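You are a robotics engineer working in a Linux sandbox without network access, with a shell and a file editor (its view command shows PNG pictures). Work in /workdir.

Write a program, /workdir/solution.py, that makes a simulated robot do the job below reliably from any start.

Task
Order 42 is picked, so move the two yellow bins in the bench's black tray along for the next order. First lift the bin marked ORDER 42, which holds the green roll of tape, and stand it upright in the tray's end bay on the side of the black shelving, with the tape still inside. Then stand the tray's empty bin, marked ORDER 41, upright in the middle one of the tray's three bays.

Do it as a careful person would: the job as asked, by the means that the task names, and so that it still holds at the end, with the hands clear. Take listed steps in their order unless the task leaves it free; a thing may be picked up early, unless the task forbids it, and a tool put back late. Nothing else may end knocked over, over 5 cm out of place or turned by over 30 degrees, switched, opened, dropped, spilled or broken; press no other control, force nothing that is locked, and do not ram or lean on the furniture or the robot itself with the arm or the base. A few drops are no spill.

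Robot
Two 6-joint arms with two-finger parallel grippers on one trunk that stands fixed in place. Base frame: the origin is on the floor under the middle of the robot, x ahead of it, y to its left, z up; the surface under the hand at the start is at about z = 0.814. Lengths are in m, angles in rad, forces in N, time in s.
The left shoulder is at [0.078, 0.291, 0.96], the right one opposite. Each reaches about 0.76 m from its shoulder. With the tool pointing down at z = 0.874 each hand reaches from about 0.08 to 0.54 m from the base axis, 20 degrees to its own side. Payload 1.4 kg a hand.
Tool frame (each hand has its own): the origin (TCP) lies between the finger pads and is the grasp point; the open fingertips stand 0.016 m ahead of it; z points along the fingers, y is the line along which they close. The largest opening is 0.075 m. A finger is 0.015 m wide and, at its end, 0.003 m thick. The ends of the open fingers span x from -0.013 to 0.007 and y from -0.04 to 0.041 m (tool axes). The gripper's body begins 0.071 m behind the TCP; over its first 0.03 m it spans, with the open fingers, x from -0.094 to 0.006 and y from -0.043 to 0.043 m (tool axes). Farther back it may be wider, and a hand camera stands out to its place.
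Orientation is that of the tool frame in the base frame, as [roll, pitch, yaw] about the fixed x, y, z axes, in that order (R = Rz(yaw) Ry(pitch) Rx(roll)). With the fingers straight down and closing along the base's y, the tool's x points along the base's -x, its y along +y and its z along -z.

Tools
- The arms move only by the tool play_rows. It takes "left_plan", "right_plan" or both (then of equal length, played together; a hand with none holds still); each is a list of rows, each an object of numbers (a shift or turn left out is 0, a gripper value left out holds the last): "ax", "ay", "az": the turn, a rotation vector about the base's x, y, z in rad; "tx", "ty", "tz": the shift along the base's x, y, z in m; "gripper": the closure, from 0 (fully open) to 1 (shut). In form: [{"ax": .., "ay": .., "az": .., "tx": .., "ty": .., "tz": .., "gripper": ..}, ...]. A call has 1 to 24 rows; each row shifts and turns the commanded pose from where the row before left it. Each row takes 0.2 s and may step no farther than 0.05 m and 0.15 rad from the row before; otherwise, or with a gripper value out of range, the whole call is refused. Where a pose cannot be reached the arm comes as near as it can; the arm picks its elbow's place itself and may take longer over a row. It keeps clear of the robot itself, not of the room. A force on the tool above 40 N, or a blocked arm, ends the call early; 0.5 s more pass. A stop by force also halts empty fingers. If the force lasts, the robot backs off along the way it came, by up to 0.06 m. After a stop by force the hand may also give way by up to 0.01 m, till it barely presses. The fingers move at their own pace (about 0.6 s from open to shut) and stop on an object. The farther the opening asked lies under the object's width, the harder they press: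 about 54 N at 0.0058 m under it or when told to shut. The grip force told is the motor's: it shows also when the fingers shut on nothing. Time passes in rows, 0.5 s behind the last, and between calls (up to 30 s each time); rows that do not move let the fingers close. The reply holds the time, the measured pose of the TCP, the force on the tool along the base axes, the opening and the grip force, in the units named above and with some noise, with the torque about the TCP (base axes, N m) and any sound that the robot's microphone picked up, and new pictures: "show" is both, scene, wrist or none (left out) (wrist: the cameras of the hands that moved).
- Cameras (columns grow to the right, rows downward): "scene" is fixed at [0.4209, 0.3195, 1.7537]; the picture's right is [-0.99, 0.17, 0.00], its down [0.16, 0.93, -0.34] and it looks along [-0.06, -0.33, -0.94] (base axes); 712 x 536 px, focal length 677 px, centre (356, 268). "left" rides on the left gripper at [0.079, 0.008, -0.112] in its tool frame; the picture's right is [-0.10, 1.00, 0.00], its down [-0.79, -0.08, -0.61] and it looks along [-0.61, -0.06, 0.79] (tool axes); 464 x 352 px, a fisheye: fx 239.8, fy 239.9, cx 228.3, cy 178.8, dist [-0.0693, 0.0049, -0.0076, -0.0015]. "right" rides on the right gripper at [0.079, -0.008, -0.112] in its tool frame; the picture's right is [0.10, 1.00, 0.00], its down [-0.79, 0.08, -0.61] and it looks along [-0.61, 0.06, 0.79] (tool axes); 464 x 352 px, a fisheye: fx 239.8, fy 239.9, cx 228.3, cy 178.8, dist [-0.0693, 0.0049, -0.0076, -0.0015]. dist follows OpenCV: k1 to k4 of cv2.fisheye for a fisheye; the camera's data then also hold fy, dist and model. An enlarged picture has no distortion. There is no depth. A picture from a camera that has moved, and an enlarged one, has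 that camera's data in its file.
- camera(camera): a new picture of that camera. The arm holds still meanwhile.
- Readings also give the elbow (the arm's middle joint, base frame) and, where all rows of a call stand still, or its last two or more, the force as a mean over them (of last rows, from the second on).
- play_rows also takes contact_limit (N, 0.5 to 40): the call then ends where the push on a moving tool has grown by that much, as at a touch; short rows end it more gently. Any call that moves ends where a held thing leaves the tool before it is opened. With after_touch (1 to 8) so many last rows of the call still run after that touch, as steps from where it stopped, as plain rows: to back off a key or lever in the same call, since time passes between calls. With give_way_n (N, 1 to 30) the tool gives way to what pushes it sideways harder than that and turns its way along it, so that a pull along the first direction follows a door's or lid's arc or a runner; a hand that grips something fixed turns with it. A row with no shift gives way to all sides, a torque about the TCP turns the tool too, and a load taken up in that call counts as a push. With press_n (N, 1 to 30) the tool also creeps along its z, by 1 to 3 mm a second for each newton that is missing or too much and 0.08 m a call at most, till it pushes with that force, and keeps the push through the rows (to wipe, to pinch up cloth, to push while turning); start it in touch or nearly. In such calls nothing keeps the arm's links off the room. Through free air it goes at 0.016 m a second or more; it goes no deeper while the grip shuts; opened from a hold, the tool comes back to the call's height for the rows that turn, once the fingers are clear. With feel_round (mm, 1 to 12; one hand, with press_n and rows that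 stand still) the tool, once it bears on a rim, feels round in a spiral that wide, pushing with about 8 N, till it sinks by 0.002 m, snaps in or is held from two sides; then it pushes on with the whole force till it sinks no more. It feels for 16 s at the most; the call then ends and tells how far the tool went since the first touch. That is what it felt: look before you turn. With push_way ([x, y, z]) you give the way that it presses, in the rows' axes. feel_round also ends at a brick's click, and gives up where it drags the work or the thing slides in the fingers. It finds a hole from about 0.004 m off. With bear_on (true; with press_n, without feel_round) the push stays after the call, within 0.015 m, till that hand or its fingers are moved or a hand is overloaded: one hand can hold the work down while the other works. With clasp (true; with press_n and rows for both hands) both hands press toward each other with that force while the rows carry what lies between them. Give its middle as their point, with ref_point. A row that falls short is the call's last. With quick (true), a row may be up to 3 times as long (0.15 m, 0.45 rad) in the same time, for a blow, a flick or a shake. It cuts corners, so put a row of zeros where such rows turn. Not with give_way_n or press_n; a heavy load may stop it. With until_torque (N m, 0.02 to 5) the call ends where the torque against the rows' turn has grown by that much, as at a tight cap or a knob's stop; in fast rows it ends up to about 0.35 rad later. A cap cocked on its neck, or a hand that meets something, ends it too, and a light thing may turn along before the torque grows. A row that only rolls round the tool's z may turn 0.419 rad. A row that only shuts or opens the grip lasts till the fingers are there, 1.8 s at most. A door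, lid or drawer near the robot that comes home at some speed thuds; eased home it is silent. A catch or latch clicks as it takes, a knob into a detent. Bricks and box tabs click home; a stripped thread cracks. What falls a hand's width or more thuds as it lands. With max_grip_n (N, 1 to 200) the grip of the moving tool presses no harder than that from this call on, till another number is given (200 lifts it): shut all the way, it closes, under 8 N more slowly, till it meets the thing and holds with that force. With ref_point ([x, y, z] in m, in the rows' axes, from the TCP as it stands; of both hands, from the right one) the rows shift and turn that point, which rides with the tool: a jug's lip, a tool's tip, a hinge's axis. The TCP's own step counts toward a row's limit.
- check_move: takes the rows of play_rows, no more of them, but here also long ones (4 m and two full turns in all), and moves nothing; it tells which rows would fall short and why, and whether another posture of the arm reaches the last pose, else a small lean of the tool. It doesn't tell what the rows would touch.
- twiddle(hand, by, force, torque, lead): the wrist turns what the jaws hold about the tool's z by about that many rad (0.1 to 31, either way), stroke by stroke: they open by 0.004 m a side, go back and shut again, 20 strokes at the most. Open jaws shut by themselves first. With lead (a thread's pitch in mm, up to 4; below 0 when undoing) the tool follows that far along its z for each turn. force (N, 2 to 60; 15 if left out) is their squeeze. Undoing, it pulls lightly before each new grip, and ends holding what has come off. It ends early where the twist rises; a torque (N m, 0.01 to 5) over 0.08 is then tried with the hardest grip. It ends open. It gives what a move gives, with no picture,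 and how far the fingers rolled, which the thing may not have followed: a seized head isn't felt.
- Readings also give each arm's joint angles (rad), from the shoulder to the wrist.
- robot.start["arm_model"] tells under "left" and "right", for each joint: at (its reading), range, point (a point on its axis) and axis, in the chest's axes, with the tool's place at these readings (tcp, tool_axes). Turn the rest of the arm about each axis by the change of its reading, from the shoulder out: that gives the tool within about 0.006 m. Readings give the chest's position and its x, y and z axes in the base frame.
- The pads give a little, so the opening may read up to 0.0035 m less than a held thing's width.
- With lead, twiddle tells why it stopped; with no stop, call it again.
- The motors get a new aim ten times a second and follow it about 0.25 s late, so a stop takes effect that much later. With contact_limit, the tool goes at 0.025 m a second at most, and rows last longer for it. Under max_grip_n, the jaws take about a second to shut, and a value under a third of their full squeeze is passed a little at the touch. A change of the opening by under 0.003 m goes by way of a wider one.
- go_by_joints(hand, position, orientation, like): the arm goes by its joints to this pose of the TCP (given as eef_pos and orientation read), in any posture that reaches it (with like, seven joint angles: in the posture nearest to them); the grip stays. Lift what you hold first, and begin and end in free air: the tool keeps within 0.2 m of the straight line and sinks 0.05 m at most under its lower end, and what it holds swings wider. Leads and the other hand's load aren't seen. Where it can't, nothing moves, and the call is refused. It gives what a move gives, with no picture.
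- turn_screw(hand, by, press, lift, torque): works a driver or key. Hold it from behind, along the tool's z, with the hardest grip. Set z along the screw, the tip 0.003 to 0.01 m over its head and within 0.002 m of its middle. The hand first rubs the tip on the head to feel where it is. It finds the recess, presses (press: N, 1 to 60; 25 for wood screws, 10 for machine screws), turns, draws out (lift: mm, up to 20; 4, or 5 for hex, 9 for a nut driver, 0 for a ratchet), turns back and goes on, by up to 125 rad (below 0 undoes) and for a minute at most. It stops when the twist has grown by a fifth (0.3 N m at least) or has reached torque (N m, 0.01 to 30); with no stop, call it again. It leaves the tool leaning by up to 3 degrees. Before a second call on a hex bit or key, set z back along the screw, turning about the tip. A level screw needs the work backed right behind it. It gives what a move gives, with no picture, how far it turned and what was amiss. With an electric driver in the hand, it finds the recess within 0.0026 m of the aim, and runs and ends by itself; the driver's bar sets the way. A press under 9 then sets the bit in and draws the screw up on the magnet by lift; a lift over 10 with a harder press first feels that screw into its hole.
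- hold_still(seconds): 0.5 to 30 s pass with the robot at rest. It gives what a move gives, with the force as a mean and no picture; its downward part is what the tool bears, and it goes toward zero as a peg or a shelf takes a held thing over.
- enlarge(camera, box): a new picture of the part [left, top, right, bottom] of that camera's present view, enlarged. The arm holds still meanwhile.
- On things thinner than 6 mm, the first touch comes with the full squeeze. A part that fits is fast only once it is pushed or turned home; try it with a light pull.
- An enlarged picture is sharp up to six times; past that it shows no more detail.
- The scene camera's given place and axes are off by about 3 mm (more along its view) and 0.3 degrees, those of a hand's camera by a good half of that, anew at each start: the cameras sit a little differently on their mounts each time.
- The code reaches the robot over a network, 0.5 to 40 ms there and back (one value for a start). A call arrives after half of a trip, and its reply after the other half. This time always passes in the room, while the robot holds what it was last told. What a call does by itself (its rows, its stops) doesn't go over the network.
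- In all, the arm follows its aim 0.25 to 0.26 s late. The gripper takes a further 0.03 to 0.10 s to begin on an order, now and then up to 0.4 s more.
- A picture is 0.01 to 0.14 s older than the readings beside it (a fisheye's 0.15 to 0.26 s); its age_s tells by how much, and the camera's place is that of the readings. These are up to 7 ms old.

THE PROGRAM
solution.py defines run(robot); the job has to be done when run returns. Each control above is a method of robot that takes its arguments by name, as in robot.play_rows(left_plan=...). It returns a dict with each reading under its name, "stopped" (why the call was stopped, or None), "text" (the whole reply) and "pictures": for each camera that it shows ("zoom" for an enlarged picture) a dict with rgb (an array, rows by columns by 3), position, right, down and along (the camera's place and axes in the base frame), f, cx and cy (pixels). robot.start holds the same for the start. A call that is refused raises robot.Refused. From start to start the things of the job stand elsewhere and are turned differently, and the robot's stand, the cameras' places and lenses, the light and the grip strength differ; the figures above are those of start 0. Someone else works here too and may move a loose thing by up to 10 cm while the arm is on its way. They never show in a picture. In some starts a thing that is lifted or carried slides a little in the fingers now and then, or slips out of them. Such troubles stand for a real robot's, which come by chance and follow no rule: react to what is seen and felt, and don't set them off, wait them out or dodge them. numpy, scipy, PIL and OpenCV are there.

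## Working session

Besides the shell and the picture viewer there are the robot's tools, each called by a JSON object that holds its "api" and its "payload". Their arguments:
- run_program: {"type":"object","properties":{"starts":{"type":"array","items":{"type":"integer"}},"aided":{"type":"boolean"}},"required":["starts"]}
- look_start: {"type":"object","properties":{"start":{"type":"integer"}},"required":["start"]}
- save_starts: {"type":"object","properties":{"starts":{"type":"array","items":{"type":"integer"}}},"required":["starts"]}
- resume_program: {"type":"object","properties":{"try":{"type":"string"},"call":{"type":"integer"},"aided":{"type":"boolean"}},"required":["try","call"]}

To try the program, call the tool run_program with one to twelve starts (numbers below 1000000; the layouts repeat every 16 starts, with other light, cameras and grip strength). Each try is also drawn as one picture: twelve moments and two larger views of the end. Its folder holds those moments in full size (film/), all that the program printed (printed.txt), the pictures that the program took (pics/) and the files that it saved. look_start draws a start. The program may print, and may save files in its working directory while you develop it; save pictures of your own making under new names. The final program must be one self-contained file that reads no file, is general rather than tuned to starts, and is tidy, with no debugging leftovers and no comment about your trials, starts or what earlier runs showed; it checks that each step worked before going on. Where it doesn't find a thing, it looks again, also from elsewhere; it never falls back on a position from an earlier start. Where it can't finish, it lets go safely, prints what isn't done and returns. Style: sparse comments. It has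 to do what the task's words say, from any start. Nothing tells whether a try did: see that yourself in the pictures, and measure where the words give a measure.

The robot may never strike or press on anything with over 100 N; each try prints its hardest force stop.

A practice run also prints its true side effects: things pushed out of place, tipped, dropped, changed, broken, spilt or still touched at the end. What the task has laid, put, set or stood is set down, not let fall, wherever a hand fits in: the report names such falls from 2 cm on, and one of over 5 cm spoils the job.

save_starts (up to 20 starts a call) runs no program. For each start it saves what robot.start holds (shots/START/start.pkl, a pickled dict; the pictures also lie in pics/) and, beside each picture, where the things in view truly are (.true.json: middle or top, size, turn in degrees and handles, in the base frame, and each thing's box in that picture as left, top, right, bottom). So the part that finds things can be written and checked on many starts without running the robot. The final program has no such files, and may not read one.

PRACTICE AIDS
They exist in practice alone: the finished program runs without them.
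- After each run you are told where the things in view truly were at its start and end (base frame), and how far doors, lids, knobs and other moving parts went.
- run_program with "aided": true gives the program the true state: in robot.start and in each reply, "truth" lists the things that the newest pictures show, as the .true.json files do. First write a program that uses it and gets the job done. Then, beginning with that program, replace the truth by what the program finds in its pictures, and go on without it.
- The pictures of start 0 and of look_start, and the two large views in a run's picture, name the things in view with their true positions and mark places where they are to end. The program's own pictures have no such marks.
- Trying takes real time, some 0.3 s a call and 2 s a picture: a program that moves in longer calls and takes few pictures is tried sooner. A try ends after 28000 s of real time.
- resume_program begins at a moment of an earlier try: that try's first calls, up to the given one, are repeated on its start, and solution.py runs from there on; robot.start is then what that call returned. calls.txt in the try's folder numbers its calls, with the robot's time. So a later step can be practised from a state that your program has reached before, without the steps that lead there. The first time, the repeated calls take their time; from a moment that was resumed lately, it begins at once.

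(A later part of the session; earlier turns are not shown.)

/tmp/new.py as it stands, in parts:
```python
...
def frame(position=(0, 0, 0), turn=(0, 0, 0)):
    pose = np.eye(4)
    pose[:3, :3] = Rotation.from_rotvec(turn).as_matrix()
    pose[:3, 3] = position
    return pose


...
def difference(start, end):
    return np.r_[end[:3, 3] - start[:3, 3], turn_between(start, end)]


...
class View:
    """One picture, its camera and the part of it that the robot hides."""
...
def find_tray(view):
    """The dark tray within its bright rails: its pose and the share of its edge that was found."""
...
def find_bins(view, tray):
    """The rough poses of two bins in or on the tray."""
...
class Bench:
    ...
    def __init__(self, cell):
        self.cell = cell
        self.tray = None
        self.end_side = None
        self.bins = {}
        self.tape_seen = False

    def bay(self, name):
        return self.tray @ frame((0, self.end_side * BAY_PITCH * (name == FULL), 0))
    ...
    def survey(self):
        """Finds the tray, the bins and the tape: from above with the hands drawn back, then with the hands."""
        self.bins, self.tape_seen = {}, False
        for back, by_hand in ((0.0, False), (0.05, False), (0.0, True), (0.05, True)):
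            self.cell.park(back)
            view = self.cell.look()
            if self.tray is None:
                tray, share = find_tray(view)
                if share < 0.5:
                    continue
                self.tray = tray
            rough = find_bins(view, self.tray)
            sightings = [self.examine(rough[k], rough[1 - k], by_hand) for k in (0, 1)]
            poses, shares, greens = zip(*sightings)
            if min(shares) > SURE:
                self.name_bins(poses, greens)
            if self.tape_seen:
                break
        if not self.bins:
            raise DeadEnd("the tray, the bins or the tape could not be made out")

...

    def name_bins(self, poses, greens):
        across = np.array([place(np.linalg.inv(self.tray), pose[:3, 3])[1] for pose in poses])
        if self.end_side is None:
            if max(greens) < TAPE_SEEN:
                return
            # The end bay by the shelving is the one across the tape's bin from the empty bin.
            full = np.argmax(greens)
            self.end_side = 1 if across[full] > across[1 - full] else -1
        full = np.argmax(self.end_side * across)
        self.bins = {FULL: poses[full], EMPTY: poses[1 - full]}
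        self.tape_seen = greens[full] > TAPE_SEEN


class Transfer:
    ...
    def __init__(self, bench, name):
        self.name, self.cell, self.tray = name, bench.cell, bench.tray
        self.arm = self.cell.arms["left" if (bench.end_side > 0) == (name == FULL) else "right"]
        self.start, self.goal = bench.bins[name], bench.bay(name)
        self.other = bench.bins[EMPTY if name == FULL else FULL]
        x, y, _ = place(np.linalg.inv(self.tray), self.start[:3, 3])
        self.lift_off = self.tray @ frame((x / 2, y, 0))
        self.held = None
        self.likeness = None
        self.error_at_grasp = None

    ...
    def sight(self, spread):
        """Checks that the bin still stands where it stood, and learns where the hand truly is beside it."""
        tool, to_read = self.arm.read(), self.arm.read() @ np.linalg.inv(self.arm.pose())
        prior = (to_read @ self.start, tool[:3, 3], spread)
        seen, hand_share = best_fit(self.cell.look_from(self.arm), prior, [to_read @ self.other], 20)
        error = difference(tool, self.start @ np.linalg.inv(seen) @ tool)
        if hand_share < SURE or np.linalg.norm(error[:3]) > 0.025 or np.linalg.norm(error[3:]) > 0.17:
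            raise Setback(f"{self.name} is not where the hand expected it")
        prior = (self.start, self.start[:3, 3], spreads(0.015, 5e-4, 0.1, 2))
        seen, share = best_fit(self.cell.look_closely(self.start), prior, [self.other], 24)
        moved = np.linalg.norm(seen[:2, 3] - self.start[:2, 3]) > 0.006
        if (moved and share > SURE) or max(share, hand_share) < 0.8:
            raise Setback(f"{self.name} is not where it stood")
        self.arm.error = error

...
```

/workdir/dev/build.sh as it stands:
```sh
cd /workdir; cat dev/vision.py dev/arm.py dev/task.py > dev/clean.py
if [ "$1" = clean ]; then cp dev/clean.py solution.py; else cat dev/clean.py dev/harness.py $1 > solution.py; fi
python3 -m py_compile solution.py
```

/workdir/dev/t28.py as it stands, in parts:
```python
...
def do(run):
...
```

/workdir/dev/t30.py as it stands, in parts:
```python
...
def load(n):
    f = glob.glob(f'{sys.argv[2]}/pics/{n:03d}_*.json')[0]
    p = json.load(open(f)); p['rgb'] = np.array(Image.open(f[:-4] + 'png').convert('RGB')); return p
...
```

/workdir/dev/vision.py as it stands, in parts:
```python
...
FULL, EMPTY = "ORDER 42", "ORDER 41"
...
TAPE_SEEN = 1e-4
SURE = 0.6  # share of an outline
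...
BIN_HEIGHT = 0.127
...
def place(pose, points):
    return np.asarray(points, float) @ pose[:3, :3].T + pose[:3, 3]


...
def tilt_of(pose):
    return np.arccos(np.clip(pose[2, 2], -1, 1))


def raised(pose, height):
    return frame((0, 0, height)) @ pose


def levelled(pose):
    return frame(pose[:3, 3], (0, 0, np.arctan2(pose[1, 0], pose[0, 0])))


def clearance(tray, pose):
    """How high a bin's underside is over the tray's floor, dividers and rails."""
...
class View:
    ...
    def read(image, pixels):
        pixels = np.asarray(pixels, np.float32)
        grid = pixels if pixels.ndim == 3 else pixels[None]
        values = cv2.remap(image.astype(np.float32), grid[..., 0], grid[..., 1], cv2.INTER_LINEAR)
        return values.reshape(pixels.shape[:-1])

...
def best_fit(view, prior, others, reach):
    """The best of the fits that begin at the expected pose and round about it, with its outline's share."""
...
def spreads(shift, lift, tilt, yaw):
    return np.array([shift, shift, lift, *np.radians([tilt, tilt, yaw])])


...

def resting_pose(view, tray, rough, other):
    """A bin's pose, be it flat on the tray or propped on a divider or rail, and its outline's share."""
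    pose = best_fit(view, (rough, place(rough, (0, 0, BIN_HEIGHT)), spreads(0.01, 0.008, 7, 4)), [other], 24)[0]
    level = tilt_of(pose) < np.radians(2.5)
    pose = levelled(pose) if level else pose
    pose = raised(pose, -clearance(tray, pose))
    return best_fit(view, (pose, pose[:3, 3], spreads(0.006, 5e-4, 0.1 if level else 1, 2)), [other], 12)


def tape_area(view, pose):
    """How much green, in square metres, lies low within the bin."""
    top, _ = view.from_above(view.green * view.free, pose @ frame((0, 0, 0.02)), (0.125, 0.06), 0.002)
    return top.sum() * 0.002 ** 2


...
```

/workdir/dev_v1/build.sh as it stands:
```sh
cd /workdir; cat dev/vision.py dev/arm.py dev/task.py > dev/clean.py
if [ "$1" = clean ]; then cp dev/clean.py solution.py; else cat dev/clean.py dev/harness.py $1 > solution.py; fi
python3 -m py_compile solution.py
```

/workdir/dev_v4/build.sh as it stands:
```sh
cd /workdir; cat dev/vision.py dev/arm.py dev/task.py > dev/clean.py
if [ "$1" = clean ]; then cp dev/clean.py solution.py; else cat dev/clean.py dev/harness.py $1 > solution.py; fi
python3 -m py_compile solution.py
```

```bash
cd /workdir; cat dev/t28.py; echo ------; cat dev/t29.py; echo ------; cat dev/t31.py; echo -----; cat dev/harness.py; echo ----; cat dev/drop.py; echo; cat dev/sumr.py; ls runs | tail -30; nproc
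```

```text
import os; os.environ['OMP_NUM_THREADS']='1'; os.environ['OPENBLAS_NUM_THREADS']='1'
import sys, pickle, glob, json, numpy as np
from PIL import Image
exec(open(sys.argv[1]).read()); cv2.setNumThreads(1)
start = pickle.load(open('runs/028_start4109/log.pkl', 'rb'))[0][2]
def cam(p):
    c = frame(p['position']); c[:3, :3] = Rotation.from_matrix(np.array([p['right'], p['down'], p['along']]).T).as_matrix(); return c
mount = {h: np.linalg.inv(tool_pose(start, h)) @ cam(start['pictures'][h]) for h in ('left', 'right')}
kin = {h: Kinematics(start, h) for h in mount}
def load(f):
    p = json.load(open(f)); p['rgb'] = np.array(Image.open(f[:-4] + 'png').convert('RGB')); return p
def reading(p, hand):
    tool = cam(p) @ np.linalg.inv(mount[hand]); k = kin[hand]
    def miss(a):
        t = k.forward(a)[0]; return np.r_[t[:3, 3] - tool[:3, 3], 0.2 * turn_between(tool, t)]
    j = np.zeros(7); j[k.used] = least_squares(miss, k.home).x
    return {f'{hand}_eef_pos': tool[:3, 3], f'{hand}_orientation': Rotation.from_matrix(tool[:3, :3]).as_euler('xyz'), f'{hand}_finger_gap': 0.075, f'{hand}_joint angles': j}, tool
def do(run):
    fs = [f for f in sorted(glob.glob(run + '/pics/*.json')) if '000_' not in f and 'true' not in f]
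    kinds = [f.split('_')[-1][:-5] for f in fs]; out = []; tray = None
    for i in range(len(fs) - 2):
        if kinds[i:i + 3] != ['scene', 'zoom', 'zoom']: continue
        v = View(load(fs[i]))
        if tray is None: tray, _ = find_tray(v)
        rough = find_bins(v, tray)
        res = [resting_pose(View(load(fs[i + 1 + k])), tray, rough[k], rough[1 - k]) for k in (0, 1)]
        res.sort(key=lambda p: p[0][1, 3])
        for k in (0, 1): out.append(('survey', fs[i], k, difference(frame(), res[k][0]), res[k][1]))
        if i + 3 >= len(fs) or kinds[i + 3] not in mount: continue
        hand = kinds[i + 3]; (st, s0), (other, _) = res if hand == 'right' else res[::-1]
        err = np.zeros(6)
        for j, spread in ((i + 3, spreads(0.008, 0.008, 3, 3)), (i + 5, spreads(0.005, 0.003, 1.2, 1.2))):
            if j >= len(fs) or kinds[j] != hand: break
            p = load(fs[j]); r, tool = reading(p, hand); to_read = tool @ np.linalg.inv(shifted(tool, err))
            seen, hs = best_fit(View(p, gripper_hulls(r, hand)), (to_read @ st, tool[:3, 3], spread), [to_read @ other], 20)
            err = difference(tool, st @ np.linalg.inv(seen) @ tool)
            if j + 1 >= len(fs) or kinds[j + 1] != 'zoom':
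                out.append(('sight', fs[j], j - i, err, hs, np.zeros(6), np.nan, s0)); break
            seen, sh = best_fit(View(load(fs[j + 1]), arm_hulls(r, hand, kin[hand])), (st, st[:3, 3], spreads(0.015, 5e-4, 0.1, 2)), [other], 24)
            out.append(('sight', fs[j], j - i, err, hs, difference(st, seen), sh, s0))
    return out
if __name__ == '__main__':
    from multiprocessing import Pool
    runs = [r for p in sys.argv[3:] for r in sorted(glob.glob(f'runs/{p}*'))]
    with Pool(2) as P: R = sum(P.map(do, runs), [])
    pickle.dump(R, open(sys.argv[2], 'wb')); print(len(runs), len(R))
------
import sys,pickle,numpy as np
np.set_printoptions(suppress=True, linewidth=200, precision=2)
def f6(d): return '[' + ' '.join(f'{v*1000:.0f}' for v in d[:3]) + ' | ' + ' '.join(f'{np.degrees(v):.1f}' for v in d[3:]) + ']'
Rs=[pickle.load(open(f,'rb')) for f in sys.argv[1:]]
q=[0,1,3,10,50]
for R in Rs:
    S=[r for r in R if r[0]=='sight']; still=[r for r in S if np.isfinite(r[6]) and np.linalg.norm(r[5][:2])<0.003]
    print('survey',np.percentile([r[4] for r in R if r[0]=='survey'],q),'hand1',np.percentile([r[4] for r in still if r[2]==3],q),'hand2',np.percentile([r[4] for r in still if r[2]==5],q),'scene',np.percentile([r[6] for r in still],q),len(S),len(still))
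if len(Rs)==2:
    for a,b in zip(*Rs):
        d=b[3]-a[3]
        if a[0]=='survey' and (np.linalg.norm(d[:3])>0.002 or np.linalg.norm(d[3:])>0.015 or b[4]<0.88): print('survey',a[1][5:],a[2],f6(d),round(a[4],2),round(b[4],2))
        if a[0]=='sight' and (np.linalg.norm(d[:3])>0.004 or np.linalg.norm(d[3:])>0.03 or b[4]<0.85 or not b[6]>0.85 or np.linalg.norm(b[5][:2])>0.003):
            print('sight',a[1][5:].replace('/pics',''),a[2],f6(a[3]),f'{a[4]:.2f} {a[6]:.2f} ->',f6(b[3]),f'{b[4]:.2f} {b[6]:.2f}',(b[5][:2]*1000).round())
------
import sys
src=open('dev/t28.py').read(); exec(src[:src.index('def do(run)')])
def do(run):
    fs = [f for f in sorted(glob.glob(run + '/pics/*.json')) if '000_' not in f and 'true' not in f]
    kinds = [f.split('_')[-1][:-5] for f in fs]; out = []; tray = None; truths = {}
    if os.path.exists(run + '/log.pkl'):
        for l in pickle.load(open(run + '/log.pkl', 'rb')):
            z = l[-1].get('pictures', {}).get('zoom')
            if z is not None: truths[int(np.asarray(z['rgb']).sum())] = l[-1].get('truth')
    for i in range(len(fs) - 2):
        if kinds[i:i + 3] != ['scene', 'zoom', 'zoom']: continue
        v = View(load(fs[i]))
        if tray is None: tray, _ = find_tray(v)
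        rough = find_bins(v, tray)
        for k in (0, 1):
            p = load(fs[i + 1 + k]); v = View(p); r, other = rough[k], rough[1 - k]
            free, fs_ = best_fit(v, (r, place(r, (0, 0, BIN_HEIGHT)), spreads(0.01, 0.008, 7, 4)), [other], 24)
            T = [t for t in truths.get(int(p['rgb'].sum())) or [] if t['name'] == 'parts bin']
            t = min(T, key=lambda t: np.linalg.norm(np.array(t['centre']) - free[:3, 3])) if T else None
            if tilt_of(free) < np.radians(1.5) and not (t and t['tilt'] > 1): continue
            q = raised(free, -clearance(tray, free))
            tilted, ts = best_fit(v, (q, q[:3, 3], spreads(0.006, 5e-4, 1, 2)), [other], 12)
            flat, ls = best_fit(v, (r, r[:3, 3], spreads(0.006, 5e-4, 0.1, 2)), [other], 12)
            out.append(f"{fs[i+1+k][5:].replace('/pics','')} true {t and (t['tilt'], round((t['foot_top_z'][0]-.814)*1000))} free {np.degrees(tilt_of(free)):.1f} {fs_:.2f} tilted {np.degrees(tilt_of(tilted)):.1f} {ts:.2f} flat {ls:.2f} clear {clearance(tray, flat)*1000:.0f}")
    return out
if __name__ == '__main__':
    from multiprocessing import Pool
    runs = [r for p in sys.argv[2:] for r in sorted(glob.glob(f'runs/{p}*'))]
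    with Pool(2) as P: print('\n'.join(sum(P.map(do, runs, 1), [])))
-----


# ===== practice harness =====
import pickle, time as _time
np.set_printoptions(suppress=True, linewidth=200)
_LOG = []
def _f6(d): return '[' + ' '.join(f'{v*1000:.0f}' for v in d[:3]) + ' | ' + ' '.join(f'{np.degrees(v):.1f}' for v in d[3:]) + ']'
class _Rec:
    def __init__(s, robot):
        s._r = robot; s.start = robot.start; s.Refused = robot.Refused; s.n = 0; s.truth = []
        _LOG.append(('start', {}, robot.start))
    def __getattr__(s, name):
        def call(**kw):
            r = getattr(s._r, name)(**kw); s.n += 1
            _LOG.append((name, kw, r))
            t = [t for t in r.get('truth') or [] if t['name'] == 'parts bin' and t['centre'][2] < 1.0]
            if t: s.truth = t
            if name == 'play_rows':
                extra = [l for l in r['text'].split('\n') if not l.startswith(('time', 'left_', 'right_', 'chest', 'left joints', 'right joints'))]
                if r['stopped'] or (extra and 'out of reach' not in extra[0]): print(f'   !! call {s.n} t={r["time"]}', r['stopped'], extra)
            return r
        return call
def _yaw(p): return np.degrees(np.arctan2(p[1, 0], p[0, 0]))
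def _state(cell, p, arm, tag):
    rob = cell.robot; c = place(p, (0, 0, 0.0635)); fh = place(p, BIN_FOOT)[:, 2] - FLOOR
    s = f'{tag:7s}#{rob.n} t={cell.reading["time"]:.0f} est {(c*1000).round().astype(int)} y{_yaw(p):.1f} t{np.degrees(tilt_of(p)):.1f} f{fh.min()*1000:.0f}'
    if rob.truth:
        t = min(rob.truth, key=lambda t: np.linalg.norm(np.array(t['centre']) - c))
        s += f' TRUE d{((c-t["centre"])*1000).round().astype(int)} y{t["yaw"]+90:.0f} t{t["tilt"]} f{(t["foot_top_z"][0]-FLOOR)*1000:.0f}'
    if arm: s += f' err{_f6(arm.error)} lag{_f6(arm.lag())} gap{arm.gap()*1000:.1f}'
    return s
_shares = []
_bf = best_fit
def best_fit(*a):
    r = _bf(*a); _shares.append(f'{r[1]:.2f}'); return r
_lf = Likeness.find
def _find(*a):
    r = _lf(*a); _shares.append(f'L{r[1]:.2f}'); return r
Likeness.find = _find
def _wrap(meth):
    f = getattr(Transfer, meth)
    def g(tr, *a):
        _shares.clear()
        now = lambda: tr.start if tr.held is None else tr.bin_pose()
        try: r = f(tr, *a)
        except Setback:
            print(_state(tr.cell, now(), tr.arm, meth + '!'), *_shares); raise
        x = ''
        if meth in ('track', 'take'):
            G = np.linalg.inv(tr.held); x = 'grasp' + _f6(np.r_[G[:3, 3], turn_between(hand_turn(0), G)])
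        if meth == 'set_down':
            if tr.cell.robot.truth: tr.cell.look_closely(now())
            x = f'F{tr.cell.reading[tr.arm.hand+"_force"]}'
        print(_state(tr.cell, now(), tr.arm, meth), x, *_shares); return r
    setattr(Transfer, meth, g)
for _m in ('sight', 'take', 'track', 'set_down'): _wrap(_m)
_sv = Bench.survey
def _survey(job):
    _shares.clear(); _sv(job)
    job.cell.robot.truth = [t for l in _LOG[-3:] for t in l[2].get('truth') or [] if t['name'] == 'parts bin' and t['centre'][2] < 1.0]
    for n in (FULL, EMPTY): print(_state(job.cell, job.bins[n], None, 'survey'), 'in bay frame', _f6(difference(job.bay(n), job.bins[n])), job.tape_seen, *_shares[3:])
Bench.survey = _survey
_run = run
def run(robot):
    import io, contextlib
    out = io.StringIO()
    try:
        with contextlib.redirect_stdout(out): _run(_Rec(robot))
    finally:
        pickle.dump(_LOG, open('log.pkl', 'wb')); open('trace.txt', 'w').write(out.getvalue())
        print('\n'.join(l[:170] for l in out.getvalue().split('\n') if not l.startswith(('sight ', 'take ', 'track ', 'set_down', 'survey'))))
----

# ===== practice: deliberate drops =====
_rng = None; _count = {}; _at = {}
_bring = Transfer.bring
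def _b(tr, target, across):
    global _rng
    if _rng is None: _rng = np.random.default_rng(int(abs(tr.cell.scene.eye.sum()) * 1e6))
    n = _count[tr.name] = _count.get(tr.name, -1) + 1
    at = _at.setdefault(tr.name, _rng.integers(1, 5))
    if n == at:
        tool = target @ np.linalg.inv(tr.held); share = _rng.uniform(0.1, 0.9)
        tr.arm.step(difference(tr.arm.pose(), tool) * share, SLOW)
        tr.arm.grip(0.7)
        if _rng.random() < 0.7: tr.arm.step(np.array([0, 0, 0.014, 0, 0, 0]), SLOW)
        tr.arm.grip(1.0)
        print(f'DROP {tr.name} leg {n} share {share:.2f} gap {tr.arm.gap()*1000:.1f}')
    return _bring(tr, target, across)
Transfer.bring = _b

import sys,re,numpy as np
for r in sys.argv[1:]:
    T=open(r+'/trace.txt').read().split('\n')
    sv=[l for l in T if l.startswith('survey')]; tk=[l for l in T if l.startswith('take ')]
    si=[[float(x) for x in l.split('gap')[1].split()[1:]] for l in T if l.startswith('sight ')]
    tr=[l for l in T if l.startswith('track ')]
    Ls=[float(l.split(' L')[1].split()[0]) for l in tr]; sh=[float(l.split()[-1]) for l in tr]
    tf=[re.search(r'TRUE.* t(\d+) f(-?\d+)',l) for l in tr]; f=[int(m[2]) for m in tf if m] or [0]; t=[int(m[1]) for m in tf if m] or [0]
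    sd=[re.search(r'TRUE.* t(\d+) f(-?\d+)',l) for l in T if l.startswith('set_down')]
    ss=[float(x) for l in sv[::2] for x in re.split('True|False',l)[1].split()[1::2]]
    print(r[5:],'takes',len(tk),'tracks',len(tr),'sight min',np.min(si,0),'survey min',min(ss),'L',min(Ls),'sh',min(sh),'f',min(f),max(f),'t',max(t),'down',[(int(m[1]),int(m[2])) for m in sd if m],'end',[re.search(r'frame \[(.*?)\|.* (\S+)\]',l).groups() for l in sv[-2:]])
028_start4110
028_start4111
028_start4112
028_start4113
028_start4114
028_start4115
029_start4800
029_start4801
029_start4802
029_start4803
029_start4804
029_start4805
029_start4806
029_start4807
029_start4808
029_start4809
029_start4810
029_start4811
030_start17005
030_start23457
030_start31418
030_start4812
030_start4813
030_start4814
030_start4815
030_start52111
030_start70003
030_start88885
030_start9013
030_start99998
2
```

```bash
cd /workdir; python3 - <<'EOF'
import re
p='dev/vision.py'; s=open(p).read()
old=s[s.index('def resting_pose'):s.index('def tape_area')]
new='''def resting_pose(view, tray, rough, other):
    """A bin's pose, be it flat on the tray or propped on a divider or rail, and its outline's share."""
    def refit(guess, tilt):
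        return best_fit(view, (guess, guess[:3, 3], spreads(0.006, 5e-4, tilt, 2)), [other], 12)

    pose = best_fit(view, (rough, place(rough, (0, 0, BIN_HEIGHT)), spreads(0.01, 0.008, 7, 4)), [other], 24)[0]
    if tilt_of(pose) < np.radians(2.5):
        return refit(raised(levelled(pose), -clearance(tray, levelled(pose))), 0.1)
    # From straight above a small tilt hardly shows, so it has to fit clearly better than none.
    flat, propped = refit(rough, 0.1), refit(raised(pose, -clearance(tray, pose)), 1)
    return propped if propped[1] > flat[1] + 0.03 else flat


'''
s=s.replace(old,new); open(p,'w').write(s)
p='dev/task.py'; s=open(p).read()
s=s.replace('''        self.bins = {}
        self.tape_seen = False

    def bay''','''        self.bins, self.shares = {}, {}
        self.tape_seen = False

    def bay''')
s=s.replace("self.name_bins(poses, greens)","self.name_bins(poses, shares, greens)")
s=s.replace("def name_bins(self, poses, greens):","def name_bins(self, poses, shares, greens):")
s=s.replace('''        self.tape_seen = greens[full] > TAPE_SEEN
''','''        self.shares = {FULL: shares[full], EMPTY: shares[1 - full]}
        self.tape_seen = greens[full] > TAPE_SEEN
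''')
s=s.replace('''        self.start, self.goal = bench.bins[name], bench.bay(name)
''','''        self.start, self.start_share, self.goal = bench.bins[name], bench.shares[name], bench.bay(name)
''')
s=s.replace("if (moved and share > SURE) or max(share, hand_share) < 0.8:","if (moved and share > SURE) or max(share / self.start_share, hand_share) < 0.8:")
open(p,'w').write(s)
EOF
sh dev/build.sh clean; diff dev/clean_v5.py solution.py; cp solution.py /tmp/new.py; cp dev/clean_v5.py solution.py; awk 'length>118' /tmp/new.py; python3 -m pyflakes /tmp/new.py 2>&1 | head
```

```text
183a184
>         self.glare = (np.minimum(red, green) > 200) & (chroma > 10) & (self.yellow < 0.6)
271c272,274
<     return points, unit(across)
---
>     # A narrow slit between two bins does not show.
>     keep = np.isinf(BIN.first_hit(others, view.eye, points + 0.006 * unit(across)))
>     return points[keep], unit(across[keep])
301,302c304,307
<     near = np.linalg.norm(targets - view.project(points), axis=1) < view.slack
<     return (points, normals, targets, trust * (height > least)), np.mean(near & (height > least))
---
>     pixels = view.project(points)
>     found = (np.linalg.norm(targets - pixels, axis=1) < view.slack) & (height > least)
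>     washed_out = ~found & (view.read(view.glare, pixels - 2 * normals) > 0.5)
>     return (points, normals, targets, trust * (height > least)), np.average(found, weights=1 - 0.8 * washed_out)
403a409,411
>     def refit(guess, tilt):
>         return best_fit(view, (guess, guess[:3, 3], spreads(0.006, 5e-4, tilt, 2)), [other], 12)
> 
405,408c413,417
<     level = tilt_of(pose) < np.radians(2.5)
<     pose = levelled(pose) if level else pose
<     pose = raised(pose, -clearance(tray, pose))
<     return best_fit(view, (pose, pose[:3, 3], spreads(0.006, 5e-4, 0.1 if level else 1, 2)), [other], 12)
---
>     if tilt_of(pose) < np.radians(2.5):
>         return refit(raised(levelled(pose), -clearance(tray, levelled(pose))), 0.1)
>     # From straight above a small tilt hardly shows, so it has to fit clearly better than none.
>     flat, propped = refit(rough, 0.1), refit(raised(pose, -clearance(tray, pose)), 1)
>     return propped if propped[1] > flat[1] + 0.03 else flat
651c660
<         self.bins = {}
---
>         self.bins, self.shares = {}, {}
680c689
<                 self.name_bins(poses, greens)
---
>                 self.name_bins(poses, shares, greens)
702c711
<     def name_bins(self, poses, greens):
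---
>     def name_bins(self, poses, shares, greens):
711a721
>         self.shares = {FULL: shares[full], EMPTY: shares[1 - full]}
721c731
<         self.start, self.goal = bench.bins[name], bench.bay(name)
---
>         self.start, self.start_share, self.goal = bench.bins[name], bench.shares[name], bench.bay(name)
771c781
<         if (moved and share > SURE) or max(share, hand_share) < 0.8:
---
>         if (moved and share > SURE) or max(share / self.start_share, hand_share) < 0.8:
python3.13: No module named pyflakes
```

```bash
cd /workdir; ls /tmp/*.pkl; time python3 dev/t28.py /tmp/new.py /tmp/new6.pkl 024 028 029 030
```

```text
/tmp/ims.pkl
/tmp/new.pkl
/tmp/old.pkl
/tmp/track.pkl
42 625
real	2m11.736s
user	4m14.536s
sys	0m0.533s
```

```bash
cd /workdir; python3 dev/t29.py /tmp/new6.pkl; python3 - <<'EOF'
import pickle,numpy as np
R=pickle.load(open('/tmp/new6.pkl','rb'))
def f6(d): return '[' + ' '.join(f'{v*1000:.0f}' for v in d[:3]) + ' | ' + ' '.join(f'{np.degrees(v):.1f}' for v in d[3:]) + ']'
for r in R:
    if r[0]=='survey':
        t=np.degrees(np.linalg.norm(r[3][3:5]))
        if t>0.5 or r[4]<0.85 or abs(r[3][2]-.814)>.003: print('survey',r[1][5:],r[2],f6(r[3]),round(r[4],2))
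for r in R:
    if r[0]=='sight':
        hs,sh,s0=r[4],r[6],r[7]; mv=np.linalg.norm(r[5][:2])
        alarm = hs<0.6 or np.linalg.norm(r[3][:3])>0.025 or np.linalg.norm(r[3][3:])>0.17 or (mv>0.006 and sh>0.6) or max(sh/s0,hs)<0.8
        if alarm or not sh/s0>0.88 or hs<0.8: print('ALARM' if alarm else 'ok   ',r[1][5:],r[2],f6(r[3]),f'hs {hs:.2f} sh {sh:.2f} s0 {s0:.2f} mv {mv*1000:.0f}')
EOF
```

```text
survey [0.03 0.82 0.89 0.96 0.99] hand1 [0.84 0.85 0.87 0.95 0.98] hand2 [0.71 0.72 0.73 0.92 0.97] scene [0.71 0.83 0.87 0.94 0.99] 263 247
survey 024_start4101/pics/149_scene.json 1 [525 16 825 | 8.2 0.5 0.2] 1.0
survey 024_start4102/pics/067_scene.json 0 [487 -69 822 | 7.1 0.7 -3.7] 0.96
survey 024_start4103/pics/048_scene.json 0 [486 -115 839 | -10.1 -5.5 -2.1] 0.93
survey 024_start4103/pics/130_scene.json 1 [493 116 814 | 0.0 0.0 -0.2] 0.78
survey 024_start4104/pics/050_scene.json 0 [525 -86 827 | 10.6 0.4 -0.4] 0.99
survey 024_start4104/pics/135_scene.json 1 [526 86 827 | 9.8 0.1 2.4] 0.99
survey 024_start4109/pics/048_scene.json 0 [538 -16 828 | -10.7 -0.2 -0.8] 0.99
survey 024_start4111/pics/049_scene.json 0 [340 -227 840 | -10.1 4.1 -1.3] 0.26
survey 024_start4111/pics/056_scene.json 0 [348 -295 814 | -0.0 0.0 14.7] 0.03
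survey 028_start4100/pics/043_scene.json 0 [480 -5 827 | -9.8 -0.1 0.4] 0.99
survey 028_start4100/pics/090_scene.json 0 [479 -68 822 | 7.6 0.1 1.1] 0.99
survey 028_start4100/pics/186_scene.json 1 [484 107 823 | 7.4 0.0 -0.5] 1.0
survey 028_start4105/pics/050_scene.json 0 [533 -90 826 | 10.5 0.3 -0.1] 0.99
survey 028_start4106/pics/048_scene.json 0 [438 -44 826 | 10.0 0.3 0.5] 0.99
survey 028_start4107/pics/060_scene.json 0 [521 -48 825 | 9.7 -0.5 -0.2] 1.0
survey 028_start4107/pics/170_scene.json 1 [533 83 822 | 7.0 -0.4 1.3] 1.0
survey 028_start4108/pics/045_scene.json 0 [488 -112 827 | -9.3 -0.4 -3.2] 1.0
survey 028_start4108/pics/136_scene.json 1 [495 39 828 | 11.3 -0.0 0.7] 1.0
survey 028_start4109/pics/049_scene.json 0 [534 -18 828 | -11.4 -0.3 0.3] 1.0
survey 028_start4110/pics/055_scene.json 0 [445 -60 829 | -10.5 -1.0 -2.3] 1.0
survey 028_start4110/pics/147_scene.json 1 [470 132 826 | -8.6 -1.1 0.1] 1.0
survey 028_start4111/pics/052_scene.json 0 [491 -135 827 | 11.2 -0.5 -0.4] 1.0
survey 028_start4112/pics/149_scene.json 1 [427 111 824 | 7.6 -0.1 0.8] 0.98
survey 028_start4114/pics/050_scene.json 0 [419 -11 827 | -10.6 -0.4 -1.5] 0.99
survey 028_start4115/pics/113_scene.json 1 [471 72 825 | 7.8 -0.3 1.3] 1.0
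survey 029_start4803/pics/076_scene.json 1 [494 204 826 | 6.4 0.0 0.9] 0.99
survey 030_start70003/pics/003_scene.json 0 [509 19 814 | -0.0 0.0 0.7] 0.81
survey 030_start70003/pics/050_scene.json 0 [486 -156 814 | 0.0 0.0 0.8] 0.85
survey 030_start70003/pics/050_scene.json 1 [493 195 814 | -0.1 0.0 2.0] 0.83
ALARM 024_start4101/pics/097_left.json 3 [28 7 2 | 0.9 -3.0 -1.5] hs 0.97 sh nan s0 1.00 mv 0
ALARM 024_start4102/pics/111_left.json 3 [25 -9 1 | 0.4 -1.5 -1.3] hs 0.97 sh nan s0 0.98 mv 0
ALARM 024_start4104/pics/144_left.json 5 [0 6 -4 | -0.3 4.1 -1.6] hs 0.00 sh nan s0 0.99 mv 0
ALARM 028_start4100/pics/194_left.json 5 [1 26 9 | 6.0 -3.6 -2.1] hs 0.72 sh nan s0 1.00 mv 0
ALARM 028_start4107/pics/107_left.json 3 [-34 -7 0 | -1.4 0.5 0.9] hs 1.00 sh nan s0 0.99 mv 0
ALARM 028_start4108/pics/145_left.json 5 [-1 -1 5 | -1.2 -4.2 1.2] hs 0.00 sh nan s0 1.00 mv 0
ALARM 028_start4110/pics/104_left.json 3 [-14 17 1 | 0.5 0.3 -2.1] hs 0.99 sh 0.98 s0 0.98 mv 30
ALARM 028_start4112/pics/095_left.json 3 [31 2 -0 | 0.0 -2.9 -0.1] hs 0.90 sh nan s0 1.00 mv 0
ALARM 028_start4113/pics/063_left.json 3 [21 -3 4 | -2.7 -0.0 0.2] hs 0.97 sh 0.99 s0 0.99 mv 30
ALARM 028_start4114/pics/097_left.json 3 [-36 12 4 | -0.2 -1.1 -1.9] hs 0.99 sh nan s0 0.95 mv 0
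ALARM 028_start4115/pics/059_left.json 3 [21 20 3 | 1.2 -1.8 -5.1] hs 1.00 sh nan s0 0.99 mv 0
ALARM 029_start4802/pics/057_left.json 3 [-59 1 3 | 1.1 -0.8 -1.3] hs 1.00 sh nan s0 1.00 mv 0
ALARM 029_start4804/pics/066_left.json 5 [-0 -6 4 | 1.1 -2.6 -1.5] hs 0.72 sh 0.97 s0 0.98 mv 31
ok    029_start4806/pics/013_right.json 5 [2 -1 -1 | -1.3 1.0 3.2] hs 0.71 sh 0.99 s0 0.99 mv 0
ALARM 029_start4811/pics/055_left.json 3 [-19 -9 1 | -1.2 0.5 0.7] hs 0.99 sh 0.98 s0 1.00 mv 30
ALARM 030_start17005/pics/061_left.json 3 [31 -9 -3 | 1.0 0.0 -1.1] hs 0.98 sh nan s0 0.99 mv 0
ok    030_start4813/pics/013_right.json 5 [7 -0 -10 | 1.7 -0.1 -2.5] hs 0.74 sh 0.95 s0 0.96 mv 0
ok    030_start4813/pics/029_right.json 5 [5 -0 -11 | 1.6 -0.1 -2.5] hs 0.72 sh 0.94 s0 0.96 mv 0
ok    030_start4813/pics/045_right.json 5 [6 -0 -10 | 1.7 -0.3 -2.5] hs 0.72 sh 0.95 s0 0.96 mv 0
ok    030_start4813/pics/061_right.json 5 [7 0 -6 | 2.1 -0.6 -2.4] hs 0.72 sh 0.94 s0 0.97 mv 0
ALARM 030_start88885/pics/056_left.json 3 [27 6 2 | 0.9 -1.6 -1.8] hs 0.97 sh nan s0 1.00 mv 0
```

```bash
cd /workdir; cat > dev/t32.py <<'EOF'
import sys
src=open('dev/t28.py').read(); exec(src[:src.index('def do(run)')])
def f6(d): return '[' + ' '.join(f'{v*1000:.0f}' for v in d[:3]) + ' | ' + ' '.join(f'{np.degrees(v):.1f}' for v in d[3:]) + ']'
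run='runs/024_start4103'
tray,_=find_tray(View(load(sorted(glob.glob(run+'/pics/00[1-9]_scene.json'))[0])))
rough=find_bins(View(load(run+'/pics/130_scene.json')),tray)
for k in (0,1):
    v=View(load(run+f'/pics/13{1+k}_zoom.json')); r,o=rough[k],rough[1-k]
    free,s=best_fit(v,(r,place(r,(0,0,BIN_HEIGHT)),spreads(0.01,0.008,7,4)),[o],24)
    print('rough',f6(difference(frame(),r)),clearance(tray,r)); print('free',f6(difference(frame(),free)),s,clearance(tray,free),clearance(tray,levelled(free)))
    p,s=resting_pose(v,tray,r,o); print('rest',f6(difference(frame(),p)),s, clearance(tray,p))
EOF
python3 dev/t32.py /tmp/new.py; grep -n survey runs/024_start4103/trace.txt; grep -n -i "drop\|again" runs/024_start4103/trace.txt
```

```text
rough [485 -209 814 | 0.1 0.0 -0.5] 0.00027878549119143554
free [485 -208 818 | 0.4 0.3 -0.4] 0.9931506849315068 0.003323205538058178 0.004208655845150661
rest [484 -209 814 | 0.1 0.0 -0.5] 0.993006993006993 0.00024718557546894173
rough [493 116 814 | 0.0 0.0 -0.2] 3.3917350016600617e-06
free [494 118 818 | 2.0 0.1 -0.3] 0.9604105571847507 0.0018617700232300672 0.004105653962613548
rest [493 116 814 | 0.0 0.0 -0.2] 0.7789317507418397 8.003764248077375e-05
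1:survey #5 t=5 est [503 -36 878] y0.7 t0.0 f0 TRUE d[-5 -2  1] y1 t0 f0 in bay frame [25 173 0 | -0.0 0.0 0.8] True 0.95 0.95 0.90 0.91
2:survey #5 t=5 est [506 131 878] y0.2 t0.0 f0 TRUE d[-5 -2  1] y0 t0 f0 in bay frame [27 172 0 | -0.0 0.0 0.3] True 0.95 0.95 0.90 0.91
12:survey #43 t=48 est [ 481 -104  902] y-1.6 t11.5 f2 TRUE d[-1 -3 13] y-2 t10 f-1 in bay frame [8 95 25 | -10.1 -5.5 -2.0] True 0.91 0.91 0.84 0.86
13:survey #43 t=48 est [506 131 878] y0.2 t0.0 f0 TRUE d[-5 -2  1] y0 t0 f0 in bay frame [27 172 0 | -0.0 0.0 0.3] True 0.91 0.91 0.84 0.86
22:survey #84 t=97 est [ 484 -209  878] y-0.5 t0.1 f0 TRUE d[-6 -2  1] y0 t0 f0 in bay frame [6 0 0 | 0.1 0.0 -0.4] True 0.99 0.99 0.91 0.91
23:survey #84 t=97 est [506 131 878] y0.2 t0.0 f0 TRUE d[-5 -2  1] y0 t0 f0 in bay frame [27 172 0 | -0.0 0.0 0.3] True 0.99 0.99 0.91 0.91
31:survey #112 t=131 est [ 484 -209  878] y-0.5 t0.1 f0 TRUE d[-6 -2  1] y0 t0 f0 in bay frame [6 0 0 | 0.1 0.0 -0.4] True 0.99 0.99 0.90 0.72
32:survey #112 t=131 est [493 116 878] y-0.2 t0.0 f0 TRUE d[-5 -2  1] y0 t0 f0 in bay frame [15 157 0 | 0.0 0.0 -0.1] True 0.99 0.99 0.90 0.72
42:survey #150 t=172 est [ 484 -209  878] y-0.5 t0.1 f0 TRUE d[-6 -2  1] y0 t0 f0 in bay frame [6 0 0 | 0.0 0.0 -0.4] True 0.97 0.97 1.00 0.99
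43:survey #150 t=172 est [481 -43 878] y-0.4 t0.0 f0 TRUE d[-5 -2  1] y0 t0 f0 in bay frame [3 -2 0 | -0.0 0.0 -0.2] True 0.97 0.97 1.00 0.99
8:DROP ORDER 42 leg 2 share 0.18 gap 11.9
11:Looking again: ORDER 42 has slid to the fingertips.
28:DROP ORDER 41 leg 1 share 0.12 gap 10.8
30:Looking again: ORDER 41 slipped out of the fingers.
```

View /workdir/runs/024_start4103/pics/132_zoom.png

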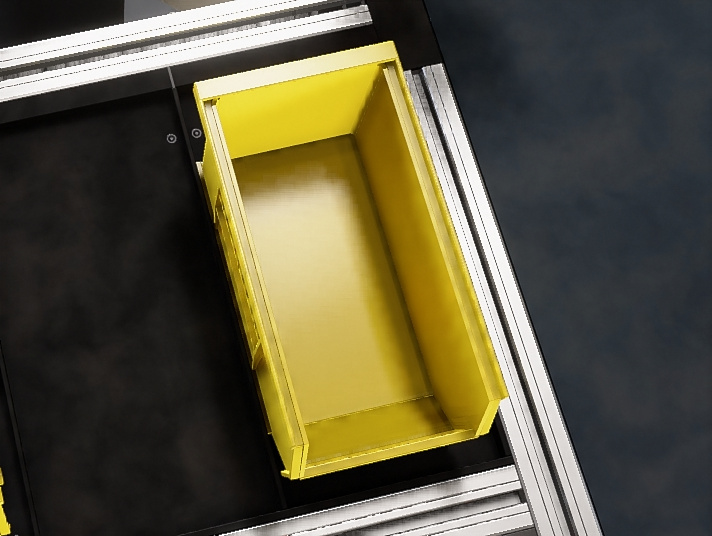

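```bash
cd /workdir; sh dev/build.sh dev/drop.py; wc -l solution.py
```

```text
979 solution.py
```

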